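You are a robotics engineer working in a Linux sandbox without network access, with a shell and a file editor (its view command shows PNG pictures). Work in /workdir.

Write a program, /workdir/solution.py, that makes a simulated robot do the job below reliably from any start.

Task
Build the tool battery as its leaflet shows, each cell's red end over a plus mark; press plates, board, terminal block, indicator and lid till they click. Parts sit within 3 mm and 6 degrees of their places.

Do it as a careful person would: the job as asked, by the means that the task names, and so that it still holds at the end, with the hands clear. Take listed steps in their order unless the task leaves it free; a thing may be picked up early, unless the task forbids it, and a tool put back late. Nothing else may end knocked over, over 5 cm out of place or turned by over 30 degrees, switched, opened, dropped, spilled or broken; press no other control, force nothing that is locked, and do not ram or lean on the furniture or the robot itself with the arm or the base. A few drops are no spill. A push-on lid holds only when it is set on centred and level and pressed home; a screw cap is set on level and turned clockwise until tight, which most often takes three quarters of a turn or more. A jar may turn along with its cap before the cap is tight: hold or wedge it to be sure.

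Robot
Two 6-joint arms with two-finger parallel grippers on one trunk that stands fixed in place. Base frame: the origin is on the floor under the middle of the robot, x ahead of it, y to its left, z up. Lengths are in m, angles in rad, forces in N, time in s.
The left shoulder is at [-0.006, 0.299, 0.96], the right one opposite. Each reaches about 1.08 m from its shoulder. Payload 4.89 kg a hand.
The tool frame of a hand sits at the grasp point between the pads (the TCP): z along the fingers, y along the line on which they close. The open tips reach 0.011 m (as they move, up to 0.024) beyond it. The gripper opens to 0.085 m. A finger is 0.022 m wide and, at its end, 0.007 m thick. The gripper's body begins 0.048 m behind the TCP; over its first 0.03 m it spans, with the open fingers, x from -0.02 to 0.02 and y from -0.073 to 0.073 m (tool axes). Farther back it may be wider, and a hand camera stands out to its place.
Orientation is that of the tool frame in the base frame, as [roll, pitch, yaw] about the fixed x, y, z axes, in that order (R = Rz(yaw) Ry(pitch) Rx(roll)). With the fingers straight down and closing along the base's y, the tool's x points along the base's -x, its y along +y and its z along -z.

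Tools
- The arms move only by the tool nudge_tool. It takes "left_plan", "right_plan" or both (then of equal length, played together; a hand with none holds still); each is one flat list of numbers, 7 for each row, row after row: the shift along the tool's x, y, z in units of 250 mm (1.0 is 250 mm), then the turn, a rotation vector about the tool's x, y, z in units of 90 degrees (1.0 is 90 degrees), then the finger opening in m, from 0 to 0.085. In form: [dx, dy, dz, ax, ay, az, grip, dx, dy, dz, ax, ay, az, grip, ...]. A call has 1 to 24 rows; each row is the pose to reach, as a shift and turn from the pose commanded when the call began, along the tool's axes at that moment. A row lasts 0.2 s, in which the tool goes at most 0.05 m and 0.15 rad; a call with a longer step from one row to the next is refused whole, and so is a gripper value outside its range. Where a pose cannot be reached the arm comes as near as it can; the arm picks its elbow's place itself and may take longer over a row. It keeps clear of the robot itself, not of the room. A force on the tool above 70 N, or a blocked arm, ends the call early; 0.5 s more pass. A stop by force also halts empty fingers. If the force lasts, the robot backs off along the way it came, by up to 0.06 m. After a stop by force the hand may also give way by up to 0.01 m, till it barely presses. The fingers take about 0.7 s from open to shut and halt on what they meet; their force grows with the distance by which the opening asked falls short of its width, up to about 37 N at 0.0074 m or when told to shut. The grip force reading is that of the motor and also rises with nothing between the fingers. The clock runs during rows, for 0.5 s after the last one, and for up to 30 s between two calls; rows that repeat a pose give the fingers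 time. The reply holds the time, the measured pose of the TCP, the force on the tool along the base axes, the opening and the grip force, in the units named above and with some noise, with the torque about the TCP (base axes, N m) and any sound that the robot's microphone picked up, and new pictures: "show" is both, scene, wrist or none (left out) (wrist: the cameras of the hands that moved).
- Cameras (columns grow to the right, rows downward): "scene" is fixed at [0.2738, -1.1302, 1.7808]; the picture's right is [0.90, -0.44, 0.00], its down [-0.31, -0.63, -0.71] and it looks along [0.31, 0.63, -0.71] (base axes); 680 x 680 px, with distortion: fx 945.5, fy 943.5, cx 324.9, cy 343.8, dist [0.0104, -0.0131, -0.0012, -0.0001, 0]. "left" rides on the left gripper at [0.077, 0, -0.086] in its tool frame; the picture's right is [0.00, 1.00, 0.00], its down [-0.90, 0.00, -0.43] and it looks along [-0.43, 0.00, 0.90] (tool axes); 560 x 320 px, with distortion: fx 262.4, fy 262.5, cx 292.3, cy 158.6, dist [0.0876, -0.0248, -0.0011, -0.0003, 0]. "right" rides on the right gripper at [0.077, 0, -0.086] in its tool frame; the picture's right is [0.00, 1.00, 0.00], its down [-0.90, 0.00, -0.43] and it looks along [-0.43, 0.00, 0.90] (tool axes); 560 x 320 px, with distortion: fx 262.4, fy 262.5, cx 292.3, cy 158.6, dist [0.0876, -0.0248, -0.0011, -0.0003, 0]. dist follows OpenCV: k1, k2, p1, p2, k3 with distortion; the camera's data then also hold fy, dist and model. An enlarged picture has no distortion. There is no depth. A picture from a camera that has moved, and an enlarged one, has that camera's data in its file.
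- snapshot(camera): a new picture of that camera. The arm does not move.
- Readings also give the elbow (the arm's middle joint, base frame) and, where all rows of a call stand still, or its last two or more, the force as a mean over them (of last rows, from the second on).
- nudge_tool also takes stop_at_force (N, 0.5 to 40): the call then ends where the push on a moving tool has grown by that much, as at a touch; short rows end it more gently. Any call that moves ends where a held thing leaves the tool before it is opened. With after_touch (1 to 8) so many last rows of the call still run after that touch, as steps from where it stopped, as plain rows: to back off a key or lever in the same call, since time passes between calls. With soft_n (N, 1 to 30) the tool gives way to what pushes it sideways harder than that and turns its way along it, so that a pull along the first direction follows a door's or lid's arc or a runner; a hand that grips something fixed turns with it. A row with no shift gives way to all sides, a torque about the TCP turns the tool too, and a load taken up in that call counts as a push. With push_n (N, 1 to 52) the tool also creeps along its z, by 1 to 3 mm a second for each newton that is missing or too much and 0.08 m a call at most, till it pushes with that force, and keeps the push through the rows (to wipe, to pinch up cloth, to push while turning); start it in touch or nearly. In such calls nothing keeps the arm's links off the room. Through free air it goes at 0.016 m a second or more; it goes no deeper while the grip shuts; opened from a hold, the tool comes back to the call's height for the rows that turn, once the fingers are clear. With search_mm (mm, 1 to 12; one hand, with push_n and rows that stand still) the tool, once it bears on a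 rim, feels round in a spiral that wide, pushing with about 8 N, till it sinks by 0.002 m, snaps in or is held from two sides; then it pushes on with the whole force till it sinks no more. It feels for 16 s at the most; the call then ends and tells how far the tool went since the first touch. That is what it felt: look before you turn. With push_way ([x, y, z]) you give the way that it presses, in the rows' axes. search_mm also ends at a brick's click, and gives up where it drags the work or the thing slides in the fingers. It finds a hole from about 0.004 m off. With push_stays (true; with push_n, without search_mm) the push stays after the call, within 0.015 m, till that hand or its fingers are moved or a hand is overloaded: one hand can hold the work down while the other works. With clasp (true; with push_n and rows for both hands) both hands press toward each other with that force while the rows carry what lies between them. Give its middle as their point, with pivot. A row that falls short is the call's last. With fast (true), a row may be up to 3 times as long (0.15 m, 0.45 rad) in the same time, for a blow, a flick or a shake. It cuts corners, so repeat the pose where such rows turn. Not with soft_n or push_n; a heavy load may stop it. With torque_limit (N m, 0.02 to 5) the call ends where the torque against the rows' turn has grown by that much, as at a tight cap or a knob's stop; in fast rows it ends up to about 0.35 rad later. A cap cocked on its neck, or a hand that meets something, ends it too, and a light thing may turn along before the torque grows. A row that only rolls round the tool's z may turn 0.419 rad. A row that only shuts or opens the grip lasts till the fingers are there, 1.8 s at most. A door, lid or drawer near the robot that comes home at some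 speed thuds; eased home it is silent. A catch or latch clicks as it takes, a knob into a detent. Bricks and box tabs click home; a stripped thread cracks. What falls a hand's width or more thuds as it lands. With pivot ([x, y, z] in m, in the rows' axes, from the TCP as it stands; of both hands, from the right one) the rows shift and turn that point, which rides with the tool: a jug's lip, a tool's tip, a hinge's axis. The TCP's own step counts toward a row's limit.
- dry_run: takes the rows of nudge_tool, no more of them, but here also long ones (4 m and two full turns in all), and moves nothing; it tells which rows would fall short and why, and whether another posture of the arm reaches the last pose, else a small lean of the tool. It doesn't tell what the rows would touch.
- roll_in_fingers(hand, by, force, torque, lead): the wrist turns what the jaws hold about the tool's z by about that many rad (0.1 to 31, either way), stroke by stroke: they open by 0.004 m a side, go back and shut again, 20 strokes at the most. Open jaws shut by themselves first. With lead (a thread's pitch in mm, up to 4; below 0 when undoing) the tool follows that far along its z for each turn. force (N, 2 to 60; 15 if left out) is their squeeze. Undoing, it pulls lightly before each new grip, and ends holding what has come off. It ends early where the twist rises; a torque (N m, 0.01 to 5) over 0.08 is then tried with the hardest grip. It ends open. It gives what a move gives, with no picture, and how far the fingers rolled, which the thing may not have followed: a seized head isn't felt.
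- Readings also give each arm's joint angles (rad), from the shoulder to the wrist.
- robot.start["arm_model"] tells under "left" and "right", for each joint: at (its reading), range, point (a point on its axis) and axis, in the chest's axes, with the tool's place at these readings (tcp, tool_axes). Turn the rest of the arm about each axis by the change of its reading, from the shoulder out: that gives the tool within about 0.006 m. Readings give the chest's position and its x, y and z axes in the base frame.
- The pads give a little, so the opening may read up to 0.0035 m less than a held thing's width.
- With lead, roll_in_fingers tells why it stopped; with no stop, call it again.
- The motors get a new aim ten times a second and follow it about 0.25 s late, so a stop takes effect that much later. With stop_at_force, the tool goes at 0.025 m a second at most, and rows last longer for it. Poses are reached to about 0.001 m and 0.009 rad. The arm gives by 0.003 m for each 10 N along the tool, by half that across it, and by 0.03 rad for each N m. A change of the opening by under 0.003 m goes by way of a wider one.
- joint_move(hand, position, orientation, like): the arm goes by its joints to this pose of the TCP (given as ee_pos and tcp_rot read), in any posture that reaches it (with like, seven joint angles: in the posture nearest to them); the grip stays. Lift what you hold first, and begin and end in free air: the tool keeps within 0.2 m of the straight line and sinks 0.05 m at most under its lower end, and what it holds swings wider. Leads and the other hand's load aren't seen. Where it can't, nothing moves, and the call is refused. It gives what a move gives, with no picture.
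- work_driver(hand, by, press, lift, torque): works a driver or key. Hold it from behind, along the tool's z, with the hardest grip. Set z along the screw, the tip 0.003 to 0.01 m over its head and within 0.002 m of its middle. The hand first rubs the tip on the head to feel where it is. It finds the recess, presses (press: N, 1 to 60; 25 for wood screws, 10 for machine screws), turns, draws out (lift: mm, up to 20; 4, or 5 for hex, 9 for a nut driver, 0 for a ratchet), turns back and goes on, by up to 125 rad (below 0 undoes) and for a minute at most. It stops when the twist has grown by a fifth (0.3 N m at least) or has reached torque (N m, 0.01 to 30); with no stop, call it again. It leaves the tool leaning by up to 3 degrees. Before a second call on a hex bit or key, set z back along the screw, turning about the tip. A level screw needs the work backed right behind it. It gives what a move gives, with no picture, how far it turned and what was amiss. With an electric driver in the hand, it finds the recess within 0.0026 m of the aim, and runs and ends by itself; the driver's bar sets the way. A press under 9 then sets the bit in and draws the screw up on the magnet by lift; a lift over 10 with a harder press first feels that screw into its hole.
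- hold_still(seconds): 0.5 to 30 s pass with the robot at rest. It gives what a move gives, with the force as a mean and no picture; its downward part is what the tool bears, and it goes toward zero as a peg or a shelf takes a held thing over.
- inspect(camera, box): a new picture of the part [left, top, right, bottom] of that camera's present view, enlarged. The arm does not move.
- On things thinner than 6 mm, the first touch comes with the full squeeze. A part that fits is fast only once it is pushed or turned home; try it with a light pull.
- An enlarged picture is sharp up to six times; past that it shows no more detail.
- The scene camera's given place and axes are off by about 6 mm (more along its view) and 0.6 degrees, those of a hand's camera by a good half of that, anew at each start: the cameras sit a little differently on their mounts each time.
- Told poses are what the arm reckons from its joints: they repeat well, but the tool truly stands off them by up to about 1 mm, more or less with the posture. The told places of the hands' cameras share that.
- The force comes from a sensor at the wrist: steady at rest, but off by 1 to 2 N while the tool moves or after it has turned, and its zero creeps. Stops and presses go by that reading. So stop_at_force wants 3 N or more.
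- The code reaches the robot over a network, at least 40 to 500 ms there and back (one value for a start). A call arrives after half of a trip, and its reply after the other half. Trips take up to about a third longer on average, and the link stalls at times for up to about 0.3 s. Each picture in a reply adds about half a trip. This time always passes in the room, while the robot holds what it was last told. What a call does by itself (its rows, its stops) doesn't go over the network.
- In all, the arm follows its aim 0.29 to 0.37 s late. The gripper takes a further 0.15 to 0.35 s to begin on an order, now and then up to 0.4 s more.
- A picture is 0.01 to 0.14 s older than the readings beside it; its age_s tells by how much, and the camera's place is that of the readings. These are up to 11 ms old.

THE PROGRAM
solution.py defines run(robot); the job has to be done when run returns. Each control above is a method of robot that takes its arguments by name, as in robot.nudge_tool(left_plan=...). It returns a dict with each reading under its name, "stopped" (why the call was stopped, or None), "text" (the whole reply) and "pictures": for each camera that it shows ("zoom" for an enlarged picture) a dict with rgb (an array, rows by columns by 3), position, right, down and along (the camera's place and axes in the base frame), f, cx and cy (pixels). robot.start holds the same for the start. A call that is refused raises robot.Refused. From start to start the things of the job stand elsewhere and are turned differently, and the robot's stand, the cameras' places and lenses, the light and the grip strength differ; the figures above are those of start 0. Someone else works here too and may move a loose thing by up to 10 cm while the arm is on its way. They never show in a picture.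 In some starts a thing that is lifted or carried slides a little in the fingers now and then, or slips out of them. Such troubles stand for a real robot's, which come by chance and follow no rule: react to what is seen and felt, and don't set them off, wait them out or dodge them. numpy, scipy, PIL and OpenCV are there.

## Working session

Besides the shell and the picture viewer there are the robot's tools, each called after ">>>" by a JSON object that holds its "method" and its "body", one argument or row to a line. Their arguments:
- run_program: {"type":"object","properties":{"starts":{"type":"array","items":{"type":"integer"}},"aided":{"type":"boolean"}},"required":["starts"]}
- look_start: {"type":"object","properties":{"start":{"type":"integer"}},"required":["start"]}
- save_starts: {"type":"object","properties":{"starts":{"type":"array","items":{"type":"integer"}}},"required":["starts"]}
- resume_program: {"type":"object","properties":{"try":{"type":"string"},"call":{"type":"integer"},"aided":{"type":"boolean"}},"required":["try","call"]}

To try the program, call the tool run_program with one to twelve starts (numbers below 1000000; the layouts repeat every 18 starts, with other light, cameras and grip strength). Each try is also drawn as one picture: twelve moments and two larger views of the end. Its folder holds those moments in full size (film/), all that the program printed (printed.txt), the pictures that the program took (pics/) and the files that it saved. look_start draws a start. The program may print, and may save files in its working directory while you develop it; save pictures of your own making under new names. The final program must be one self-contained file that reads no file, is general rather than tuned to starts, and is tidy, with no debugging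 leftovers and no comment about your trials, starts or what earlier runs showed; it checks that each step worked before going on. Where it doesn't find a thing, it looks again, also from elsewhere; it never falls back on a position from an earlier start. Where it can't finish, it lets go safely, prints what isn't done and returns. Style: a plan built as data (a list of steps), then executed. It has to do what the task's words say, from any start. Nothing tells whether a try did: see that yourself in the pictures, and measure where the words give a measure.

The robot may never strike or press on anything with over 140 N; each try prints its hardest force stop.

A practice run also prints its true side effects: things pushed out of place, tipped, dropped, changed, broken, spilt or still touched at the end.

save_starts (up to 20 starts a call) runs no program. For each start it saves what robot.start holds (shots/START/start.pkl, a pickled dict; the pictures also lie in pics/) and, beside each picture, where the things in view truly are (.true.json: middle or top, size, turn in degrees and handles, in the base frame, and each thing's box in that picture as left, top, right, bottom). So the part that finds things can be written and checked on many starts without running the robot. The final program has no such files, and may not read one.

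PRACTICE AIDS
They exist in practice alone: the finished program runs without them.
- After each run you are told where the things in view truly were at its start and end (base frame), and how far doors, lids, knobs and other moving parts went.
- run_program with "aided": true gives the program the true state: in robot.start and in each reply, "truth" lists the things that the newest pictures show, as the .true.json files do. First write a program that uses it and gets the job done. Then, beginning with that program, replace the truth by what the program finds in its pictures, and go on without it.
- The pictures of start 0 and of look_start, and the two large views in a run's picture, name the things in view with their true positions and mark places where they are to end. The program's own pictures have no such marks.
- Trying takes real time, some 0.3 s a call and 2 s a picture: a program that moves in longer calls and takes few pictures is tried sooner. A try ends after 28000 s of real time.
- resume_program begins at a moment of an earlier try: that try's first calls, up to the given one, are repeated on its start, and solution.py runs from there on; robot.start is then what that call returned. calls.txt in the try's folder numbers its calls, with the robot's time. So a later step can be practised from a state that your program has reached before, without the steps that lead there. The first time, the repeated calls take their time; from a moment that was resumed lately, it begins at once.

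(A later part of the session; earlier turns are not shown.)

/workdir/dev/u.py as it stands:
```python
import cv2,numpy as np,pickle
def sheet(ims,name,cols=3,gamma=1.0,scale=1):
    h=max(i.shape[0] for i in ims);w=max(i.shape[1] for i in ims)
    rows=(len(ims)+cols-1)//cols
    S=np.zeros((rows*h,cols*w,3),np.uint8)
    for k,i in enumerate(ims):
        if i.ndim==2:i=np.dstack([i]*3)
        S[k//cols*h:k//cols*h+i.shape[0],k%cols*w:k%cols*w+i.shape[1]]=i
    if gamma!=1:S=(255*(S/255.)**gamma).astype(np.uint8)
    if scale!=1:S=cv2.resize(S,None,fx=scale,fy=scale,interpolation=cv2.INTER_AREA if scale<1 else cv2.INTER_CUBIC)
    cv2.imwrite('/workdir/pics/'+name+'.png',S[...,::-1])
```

>>> {"method": "run_program", "body": {
  "starts": [18,20,23,25,27,30,31,33,34],
  "aided": true
}}

```text
start 18: the program ran to its end; ended at 43 s after 24 calls; force stops 0; side effects: none; picture: runs/005_start18/film.png
truly, at the start (base frame, m): black pack shell middle [0.785, -0.179, 0.751], turned -92.0 degrees; teal cell middle [0.669, 0.066, 0.755], turned -97.0 degrees; teal cell middle [0.664, 0.03, 0.755], turned -97.0 degrees; teal cell middle [0.66, -0.006, 0.755], turned -97.0 degrees; teal cell middle [0.656, -0.042, 0.755], turned -97.0 degrees; teal cell middle [0.651, -0.077, 0.755], turned -97.0 degrees; teal cell middle [0.666, -0.422, 0.755], turned -99.0 degrees; teal cell middle [0.66, -0.457, 0.755], turned -99.0 degrees; teal cell middle [0.654, -0.493, 0.755], turned -99.0 degrees; teal cell middle [0.649, -0.528, 0.755], turned -99.0 degrees; teal cell middle [0.643, -0.564, 0.755], turned -99.0 degrees; ribbed cell spacer middle [1.035, 0.062, 0.748], turned -164.0 degrees; black cell cover middle [0.786, -0.502, 0.749],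 turned -179.0 degrees; orange release catch middle [0.877, -0.19, 0.752], turned -125.0 degrees; red contact plate middle [0.826, -0.009, 0.765], turned -117.0 degrees; blue contact plate middle [0.862, -0.027, 0.765], turned -117.0 degrees
truly, at the end (base frame, m): black pack shell middle [0.785, -0.179, 0.751], turned -92.0 degrees; teal cell middle [0.669, 0.066, 0.755], turned -97.0 degrees; teal cell middle [0.664, 0.03, 0.755], turned -97.0 degrees; teal cell middle [0.66, -0.006, 0.755], turned -97.0 degrees; teal cell middle [0.656, -0.042, 0.755], turned -97.0 degrees; teal cell middle [0.651, -0.077, 0.755], turned -97.0 degrees; teal cell middle [0.666, -0.422, 0.755], turned -99.0 degrees; teal cell middle [0.66, -0.457, 0.755], turned -99.0 degrees; teal cell middle [0.654, -0.493, 0.755], turned -99.0 degrees; teal cell middle [0.649, -0.528, 0.755], turned -99.0 degrees; teal cell middle [0.643, -0.564, 0.755], turned -99.0 degrees; ribbed cell spacer middle [1.035, 0.062, 0.748], turned -164.0 degrees; black cell cover middle [0.786, -0.502, 0.749], turned -179.0 degrees; orange release catch middle [0.877, -0.19, 0.752], turned -125.0 degrees; red contact plate middle [0.826, -0.009, 0.765], turned -117.0 degrees; blue contact plate middle [0.862, -0.027, 0.765], turned -117.0 degrees

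start 20: the program ran to its end; ended at 43 s after 24 calls; force stops 0; side effects: none; picture: runs/005_start20/film.png
truly, at the start (base frame, m): black pack shell middle [0.86, -0.296, 0.751], turned -90.0 degrees; teal cell middle [0.698, 0.059, 0.755], turned -89.0 degrees; teal cell middle [0.699, 0.023, 0.755], turned -89.0 degrees; teal cell middle [0.699, -0.013, 0.755], turned -89.0 degrees; teal cell middle [0.7, -0.049, 0.755], turned -89.0 degrees; teal cell middle [0.7, -0.085, 0.755], turned -89.0 degrees; teal cell middle [0.687, -0.418, 0.755], turned -87.0 degrees; teal cell middle [0.689, -0.454, 0.755], turned -87.0 degrees; teal cell middle [0.69, -0.49, 0.755], turned -87.0 degrees; teal cell middle [0.692, -0.526, 0.755], turned -87.0 degrees; teal cell middle [0.693, -0.562, 0.755], turned -87.0 degrees; ribbed cell spacer middle [1.045, 0.028, 0.748], turned -17.0 degrees; black cell cover middle [0.825, -0.564, 0.749], turned -87.0 degrees; orange release catch middle [0.792, -0.396, 0.752], turned 111.0 degrees; red contact plate middle [0.833, 0.001, 0.765], turned -59.0 degrees; blue contact plate middle [0.867, 0.021, 0.765], turned -59.0 degrees
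truly, at the end (base frame, m): black pack shell middle [0.86, -0.296, 0.751], turned -90.0 degrees; teal cell middle [0.698, 0.059, 0.755], turned -89.0 degrees; teal cell middle [0.699, 0.023, 0.755], turned -89.0 degrees; teal cell middle [0.699, -0.013, 0.755], turned -89.0 degrees; teal cell middle [0.7, -0.049, 0.755], turned -89.0 degrees; teal cell middle [0.7, -0.085, 0.755], turned -89.0 degrees; teal cell middle [0.687, -0.418, 0.755], turned -87.0 degrees; teal cell middle [0.689, -0.454, 0.755], turned -87.0 degrees; teal cell middle [0.69, -0.49, 0.755], turned -87.0 degrees; teal cell middle [0.692, -0.526, 0.755], turned -87.0 degrees; teal cell middle [0.693, -0.562, 0.755], turned -87.0 degrees; ribbed cell spacer middle [1.045, 0.028, 0.748], turned -17.0 degrees; black cell cover middle [0.825, -0.564, 0.749], turned -87.0 degrees; orange release catch middle [0.792, -0.396, 0.752], turned 111.0 degrees; red contact plate middle [0.833, 0.001, 0.765], turned -59.0 degrees; blue contact plate middle [0.867, 0.021, 0.765], turned -59.0 degrees

start 23: the program ran to its end; ended at 37 s after 24 calls; force stops 0; side effects: none; picture: runs/005_start23/film.png
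truly, at the start (base frame, m): black pack shell middle [0.84, -0.275, 0.751], turned -122.0 degrees; teal cell middle [0.702, 0.033, 0.755], turned -91.0 degrees; teal cell middle [0.701, -0.003, 0.755], turned -91.0 degrees; teal cell middle [0.701, -0.039, 0.755], turned -91.0 degrees; teal cell middle [0.701, -0.075, 0.755], turned -91.0 degrees; teal cell middle [0.7, -0.111, 0.755], turned -91.0 degrees; teal cell middle [0.735, -0.434, 0.755], turned -97.0 degrees; teal cell middle [0.731, -0.47, 0.755], turned -97.0 degrees; teal cell middle [0.727, -0.506, 0.755], turned -97.0 degrees; teal cell middle [0.722, -0.542, 0.755], turned -97.0 degrees; teal cell middle [0.718, -0.577, 0.755], turned -97.0 degrees; ribbed cell spacer middle [0.961, 0.092, 0.748], turned -136.0 degrees; black cell cover middle [0.83, -0.52, 0.749], turned -90.0 degrees; orange release catch middle [0.707, -0.319, 0.752], turned -137.0 degrees; red contact plate middle [0.821, -0.051, 0.765], turned -80.0 degrees; blue contact plate middle [0.86, -0.044, 0.765], turned -80.0 degrees
truly, at the end (base frame, m): black pack shell middle [0.84, -0.275, 0.751], turned -122.0 degrees; teal cell middle [0.702, 0.033, 0.755], turned -91.0 degrees; teal cell middle [0.701, -0.003, 0.755], turned -91.0 degrees; teal cell middle [0.701, -0.039, 0.755], turned -91.0 degrees; teal cell middle [0.701, -0.075, 0.755], turned -91.0 degrees; teal cell middle [0.7, -0.111, 0.755], turned -91.0 degrees; teal cell middle [0.735, -0.434, 0.755], turned -97.0 degrees; teal cell middle [0.731, -0.47, 0.755], turned -97.0 degrees; teal cell middle [0.727, -0.506, 0.755], turned -97.0 degrees; teal cell middle [0.722, -0.542, 0.755], turned -97.0 degrees; teal cell middle [0.718, -0.577, 0.755], turned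 -97.0 degrees; ribbed cell spacer middle [0.961, 0.092, 0.748], turned -136.0 degrees; black cell cover middle [0.83, -0.52, 0.749], turned -90.0 degrees; orange release catch middle [0.707, -0.319, 0.752], turned -137.0 degrees; red contact plate middle [0.821, -0.051, 0.765], turned -80.0 degrees; blue contact plate middle [0.86, -0.044, 0.765], turned -80.0 degrees

start 25: the program ran to its end; ended at 48 s after 24 calls; force stops 0; side effects: none; picture: runs/005_start25/film.png
truly, at the start (base frame, m): black pack shell middle [0.768, -0.198, 0.751], turned -93.0 degrees; teal cell middle [0.675, 0.085, 0.755], turned -88.0 degrees; teal cell middle [0.676, 0.049, 0.755], turned -88.0 degrees; teal cell middle [0.678, 0.013, 0.755], turned -88.0 degrees; teal cell middle [0.679, -0.023, 0.755], turned -88.0 degrees; teal cell middle [0.68, -0.059, 0.755], turned -88.0 degrees; teal cell middle [0.661, -0.412, 0.755], turned -84.0 degrees; teal cell middle [0.665, -0.448, 0.755], turned -84.0 degrees; teal cell middle [0.668, -0.484, 0.755], turned -84.0 degrees; teal cell middle [0.672, -0.519, 0.755], turned -84.0 degrees; teal cell middle [0.676, -0.555, 0.755], turned -84.0 degrees; ribbed cell spacer middle [0.912, -0.074, 0.748], turned 76.0 degrees; black cell cover middle [0.845, -0.49, 0.749], turned -60.0 degrees; orange release catch middle [0.615, -0.131, 0.752], turned 143.0 degrees; red contact plate middle [0.757, -0.025, 0.765], turned -89.0 degrees; blue contact plate middle [0.797, -0.024, 0.765], turned -89.0 degrees
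truly, at the end (base frame, m): black pack shell middle [0.768, -0.198, 0.751], turned -93.0 degrees; teal cell middle [0.675, 0.085, 0.755], turned -88.0 degrees; teal cell middle [0.676, 0.049, 0.755], turned -88.0 degrees; teal cell middle [0.678, 0.013, 0.755], turned -88.0 degrees; teal cell middle [0.679, -0.023, 0.755], turned -88.0 degrees; teal cell middle [0.68, -0.059, 0.755], turned -88.0 degrees; teal cell middle [0.661, -0.412, 0.755], turned -84.0 degrees; teal cell middle [0.665, -0.448, 0.755], turned -84.0 degrees; teal cell middle [0.668, -0.484, 0.755], turned -84.0 degrees; teal cell middle [0.672, -0.519, 0.755], turned -84.0 degrees; ribbed cell spacer middle [0.912, -0.074, 0.748], turned 76.0 degrees; black cell cover middle [0.845, -0.49, 0.749], turned -60.0 degrees; orange release catch middle [0.615, -0.131, 0.752], turned 143.0 degrees; red contact plate middle [0.757, -0.025, 0.765], turned -89.0 degrees; blue contact plate middle [0.797, -0.024, 0.765], turned -89.0 degrees; blue balance board middle [0.89, -0.331, 0.747], turned 60.0 degrees

start 27: the program ran to its end; ended at 44 s after 24 calls; force stops 0; side effects: none; picture: runs/005_start27/film.png
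truly, at the start (base frame, m): black pack shell middle [0.81, -0.32, 0.751], turned -28.0 degrees; teal cell middle [0.645, -0.014, 0.755], turned -93.0 degrees; teal cell middle [0.643, -0.05, 0.755], turned -93.0 degrees; teal cell middle [0.641, -0.086, 0.755], turned -93.0 degrees; teal cell middle [0.639, -0.122, 0.755], turned -93.0 degrees; teal cell middle [0.637, -0.158, 0.755], turned -93.0 degrees; teal cell middle [0.665, -0.433, 0.755], turned -90.0 degrees; teal cell middle [0.665, -0.469, 0.755], turned -90.0 degrees; teal cell middle [0.665, -0.505, 0.755], turned -90.0 degrees; teal cell middle [0.665, -0.541, 0.755], turned -90.0 degrees; teal cell middle [0.665, -0.577, 0.755], turned -90.0 degrees; ribbed cell spacer middle [1.043, -0.018, 0.748], turned 28.0 degrees; black cell cover middle [0.771, -0.468, 0.749], turned -84.0 degrees; orange release catch middle [0.914, -0.322, 0.752], turned 69.0 degrees; red contact plate middle [0.731, -0.036, 0.765], turned -94.0 degrees; blue contact plate middle [0.771, -0.038, 0.765], turned -94.0 degrees
truly, at the end (base frame, m): black pack shell middle [0.81, -0.32, 0.751], turned -28.0 degrees; teal cell middle [0.645, -0.014, 0.755], turned -93.0 degrees; teal cell middle [0.643, -0.05, 0.755], turned -93.0 degrees; teal cell middle [0.641, -0.086, 0.755], turned -93.0 degrees; teal cell middle [0.639, -0.122, 0.755], turned -93.0 degrees; teal cell middle [0.637, -0.158, 0.755], turned -93.0 degrees; teal cell middle [0.665, -0.433, 0.755], turned -90.0 degrees; teal cell middle [0.665, -0.469, 0.755], turned -90.0 degrees; teal cell middle [0.665, -0.505, 0.755], turned -90.0 degrees; teal cell middle [0.665, -0.541, 0.755], turned -90.0 degrees; teal cell middle [0.665, -0.577, 0.755], turned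 -90.0 degrees; ribbed cell spacer middle [1.043, -0.018, 0.748], turned 28.0 degrees; black cell cover middle [0.771, -0.468, 0.749], turned -84.0 degrees; orange release catch middle [0.914, -0.322, 0.752], turned 69.0 degrees; red contact plate middle [0.731, -0.036, 0.765], turned -94.0 degrees; blue contact plate middle [0.771, -0.038, 0.765], turned -94.0 degrees

start 30: the program ran to its end; ended at 41 s after 24 calls; force stops 0; side effects: none; picture: runs/005_start30/film.png
truly, at the start (base frame, m): black pack shell middle [0.862, -0.194, 0.751], turned 85.0 degrees; teal cell middle [0.644, 0.077, 0.755], turned -92.0 degrees; teal cell middle [0.643, 0.041, 0.755], turned -92.0 degrees; teal cell middle [0.641, 0.006, 0.755], turned -92.0 degrees; teal cell middle [0.64, -0.03, 0.755], turned -92.0 degrees; teal cell middle [0.638, -0.066, 0.755], turned -92.0 degrees; teal cell middle [0.694, -0.304, 0.755], turned -74.0 degrees; teal cell middle [0.704, -0.338, 0.755], turned -74.0 degrees; teal cell middle [0.714, -0.373, 0.755], turned -74.0 degrees; teal cell middle [0.724, -0.407, 0.755], turned -74.0 degrees; teal cell middle [0.734, -0.442, 0.755], turned -74.0 degrees; ribbed cell spacer middle [0.949, 0.06, 0.748], turned -29.0 degrees; black cell cover middle [0.734, -0.608, 0.749], turned -1.0 degrees; orange release catch middle [0.902, -0.07, 0.752], turned 71.0 degrees; red contact plate middle [0.749, -0.042, 0.765], turned -71.0 degrees; blue contact plate middle [0.787, -0.03, 0.765], turned -71.0 degrees
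truly, at the end (base frame, m): black pack shell middle [0.862, -0.194, 0.751], turned 85.0 degrees; teal cell middle [0.644, 0.077, 0.755], turned -92.0 degrees; teal cell middle [0.643, 0.041, 0.755], turned -92.0 degrees; teal cell middle [0.641, 0.006, 0.755], turned -92.0 degrees; teal cell middle [0.64, -0.03, 0.755], turned -92.0 degrees; teal cell middle [0.638, -0.066, 0.755], turned -92.0 degrees; teal cell middle [0.694, -0.304, 0.755], turned -74.0 degrees; teal cell middle [0.704, -0.338, 0.755], turned -74.0 degrees; teal cell middle [0.714, -0.373, 0.755], turned -74.0 degrees; teal cell middle [0.724, -0.407, 0.755], turned -74.0 degrees; teal cell middle [0.734, -0.442, 0.755], turned -74.0 degrees; ribbed cell spacer middle [0.949, 0.06, 0.748], turned -29.0 degrees; black cell cover middle [0.734, -0.608, 0.749], turned -1.0 degrees; orange release catch middle [0.902, -0.07, 0.752], turned 71.0 degrees; red contact plate middle [0.749, -0.042, 0.765], turned -71.0 degrees; blue contact plate middle [0.787, -0.03, 0.765], turned -71.0 degrees

start 31: the program ran to its end; ended at 45 s after 24 calls; force stops 0; side effects: none; picture: runs/005_start31/film.png
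truly, at the start (base frame, m): black pack shell middle [0.913, -0.233, 0.751], turned 2.0 degrees; teal cell middle [0.782, 0.026, 0.755], turned -99.0 degrees; teal cell middle [0.777, -0.009, 0.755], turned -99.0 degrees; teal cell middle [0.771, -0.045, 0.755], turned -99.0 degrees; teal cell middle [0.766, -0.08, 0.755], turned -99.0 degrees; teal cell middle [0.76, -0.116, 0.755], turned -99.0 degrees; teal cell middle [0.79, -0.433, 0.755], turned -68.0 degrees; teal cell middle [0.803, -0.466, 0.755], turned -68.0 degrees; teal cell middle [0.817, -0.5, 0.755], turned -68.0 degrees; teal cell middle [0.831, -0.533, 0.755], turned -68.0 degrees; teal cell middle [0.844, -0.566, 0.755], turned -68.0 degrees; ribbed cell spacer middle [1.012, -0.014, 0.748], turned 79.0 degrees; black cell cover middle [0.966, -0.361, 0.749], turned 85.0 degrees; orange release catch middle [1.017, -0.257, 0.752], turned 65.0 degrees; red contact plate middle [0.877, -0.072, 0.765], turned -89.0 degrees; blue contact plate middle [0.917, -0.071, 0.765], turned -89.0 degrees
truly, at the end (base frame, m): black pack shell middle [0.913, -0.233, 0.751], turned 2.0 degrees; teal cell middle [0.782, 0.026, 0.755], turned -99.0 degrees; teal cell middle [0.777, -0.009, 0.755], turned -99.0 degrees; teal cell middle [0.771, -0.045, 0.755], turned -99.0 degrees; teal cell middle [0.766, -0.08, 0.755], turned -99.0 degrees; teal cell middle [0.76, -0.116, 0.755], turned -99.0 degrees; teal cell middle [0.79, -0.433, 0.755], turned -68.0 degrees; teal cell middle [0.803, -0.466, 0.755], turned -68.0 degrees; teal cell middle [0.817, -0.5, 0.755], turned -68.0 degrees; teal cell middle [0.831, -0.533, 0.755], turned -68.0 degrees; teal cell middle [0.844, -0.566, 0.755], turned -68.0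 degrees; ribbed cell spacer middle [1.012, -0.014, 0.748], turned 79.0 degrees; black cell cover middle [0.966, -0.361, 0.749], turned 85.0 degrees; orange release catch middle [1.017, -0.257, 0.752], turned 65.0 degrees; red contact plate middle [0.877, -0.072, 0.765], turned -89.0 degrees; blue contact plate middle [0.917, -0.071, 0.765], turned -89.0 degrees

start 33: the program ran to its end; ended at 40 s after 24 calls; force stops 0; side effects: none; picture: runs/005_start33/film.png
truly, at the start (base frame, m): black pack shell middle [0.854, -0.324, 0.751], turned 25.0 degrees; teal cell middle [0.647, 0.105, 0.755], turned -85.0 degrees; teal cell middle [0.65, 0.07, 0.755], turned -85.0 degrees; teal cell middle [0.654, 0.034, 0.755], turned -85.0 degrees; teal cell middle [0.657, -0.002, 0.755], turned -85.0 degrees; teal cell middle [0.66, -0.038, 0.755], turned -85.0 degrees; teal cell middle [0.639, -0.375, 0.755], turned -82.0 degrees; teal cell middle [0.644, -0.411, 0.755], turned -82.0 degrees; teal cell middle [0.649, -0.446, 0.755], turned -82.0 degrees; teal cell middle [0.653, -0.482, 0.755], turned -82.0 degrees; teal cell middle [0.658, -0.518, 0.755], turned -82.0 degrees; ribbed cell spacer middle [0.924, 0.068, 0.748], turned -21.0 degrees; black cell cover middle [0.775, -0.468, 0.749], turned -93.0 degrees; orange release catch middle [0.796, -0.577, 0.752], turned -94.0 degrees; red contact plate middle [0.782, -0.059, 0.765], turned -95.0 degrees; blue contact plate middle [0.822, -0.062, 0.765], turned -95.0 degrees
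truly, at the end (base frame, m): black pack shell middle [0.854, -0.324, 0.751], turned 25.0 degrees; teal cell middle [0.647, 0.105, 0.755], turned -85.0 degrees; teal cell middle [0.65, 0.07, 0.755], turned -85.0 degrees; teal cell middle [0.654, 0.034, 0.755], turned -85.0 degrees; teal cell middle [0.657, -0.002, 0.755], turned -85.0 degrees; teal cell middle [0.66, -0.038, 0.755], turned -85.0 degrees; teal cell middle [0.639, -0.375, 0.755], turned -82.0 degrees; teal cell middle [0.644, -0.411, 0.755], turned -82.0 degrees; teal cell middle [0.649, -0.446, 0.755], turned -82.0 degrees; teal cell middle [0.653, -0.482, 0.755], turned -82.0 degrees; teal cell middle [0.658, -0.518, 0.755], turned -82.0 degrees; ribbed cell spacer middle [0.924, 0.068, 0.748], turned -21.0 degrees; black cell cover middle [0.775, -0.468, 0.749], turned -93.0 degrees; orange release catch middle [0.796, -0.577, 0.752], turned -94.0 degrees; red contact plate middle [0.782, -0.059, 0.765], turned -95.0 degrees; blue contact plate middle [0.822, -0.062, 0.765], turned -95.0 degrees

start 34: the program ran to its end; ended at 50 s after 24 calls; force stops 0; side effects: none; picture: runs/005_start34/film.png
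truly, at the start (base frame, m): black pack shell middle [0.799, -0.214, 0.751], turned -92.0 degrees; teal cell middle [0.675, 0.068, 0.755], turned -86.0 degrees; teal cell middle [0.678, 0.032, 0.755], turned -86.0 degrees; teal cell middle [0.68, -0.004, 0.755], turned -86.0 degrees; teal cell middle [0.683, -0.04, 0.755], turned -86.0 degrees; teal cell middle [0.686, -0.076, 0.755], turned -86.0 degrees; teal cell middle [0.659, -0.408, 0.755], turned -95.0 degrees; teal cell middle [0.656, -0.444, 0.755], turned -95.0 degrees; teal cell middle [0.652, -0.479, 0.755], turned -95.0 degrees; teal cell middle [0.649, -0.515, 0.755], turned -95.0 degrees; teal cell middle [0.646, -0.551, 0.755], turned -95.0 degrees; ribbed cell spacer middle [1.037, -0.006, 0.748], turned -11.0 degrees; black cell cover middle [0.773, -0.421, 0.749], turned -101.0 degrees; orange release catch middle [0.881, -0.204, 0.752], turned -53.0 degrees; red contact plate middle [0.839, -0.08, 0.765], turned -64.0 degrees; blue contact plate middle [0.874, -0.062, 0.765], turned -64.0 degrees
truly, at the end (base frame, m): black pack shell middle [0.799, -0.214, 0.751], turned -92.0 degrees; teal cell middle [0.675, 0.068, 0.755], turned -86.0 degrees; teal cell middle [0.678, 0.032, 0.755], turned -86.0 degrees; teal cell middle [0.68, -0.004, 0.755], turned -86.0 degrees; teal cell middle [0.683, -0.04, 0.755], turned -86.0 degrees; teal cell middle [0.686, -0.076, 0.755], turned -86.0 degrees; teal cell middle [0.659, -0.408, 0.755], turned -95.0 degrees; teal cell middle [0.656, -0.444, 0.755], turned -95.0 degrees; teal cell middle [0.652, -0.479, 0.755], turned -95.0 degrees; teal cell middle [0.649, -0.515, 0.755], turned -95.0 degrees; teal cell middle [0.646, -0.551, 0.755], turned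 -95.0 degrees; ribbed cell spacer middle [1.037, -0.006, 0.748], turned -11.0 degrees; black cell cover middle [0.773, -0.421, 0.749], turned -101.0 degrees; orange release catch middle [0.881, -0.204, 0.752], turned -53.0 degrees; red contact plate middle [0.839, -0.08, 0.765], turned -64.0 degrees; blue contact plate middle [0.874, -0.062, 0.765], turned -64.0 degrees
```

```bash
cd /workdir/dev; python3 -c "
from u import *
ims=[]
for s in (18,33):
    V=pickle.load(open(f'../runs/005_start{s}/views.pkl','rb'))[0]
    ims+=[V[i]['pic']['rgb'] for i in (0,1,2,5,4,3)]
sheet(ims,'a')"
```

```text
(no output)
```

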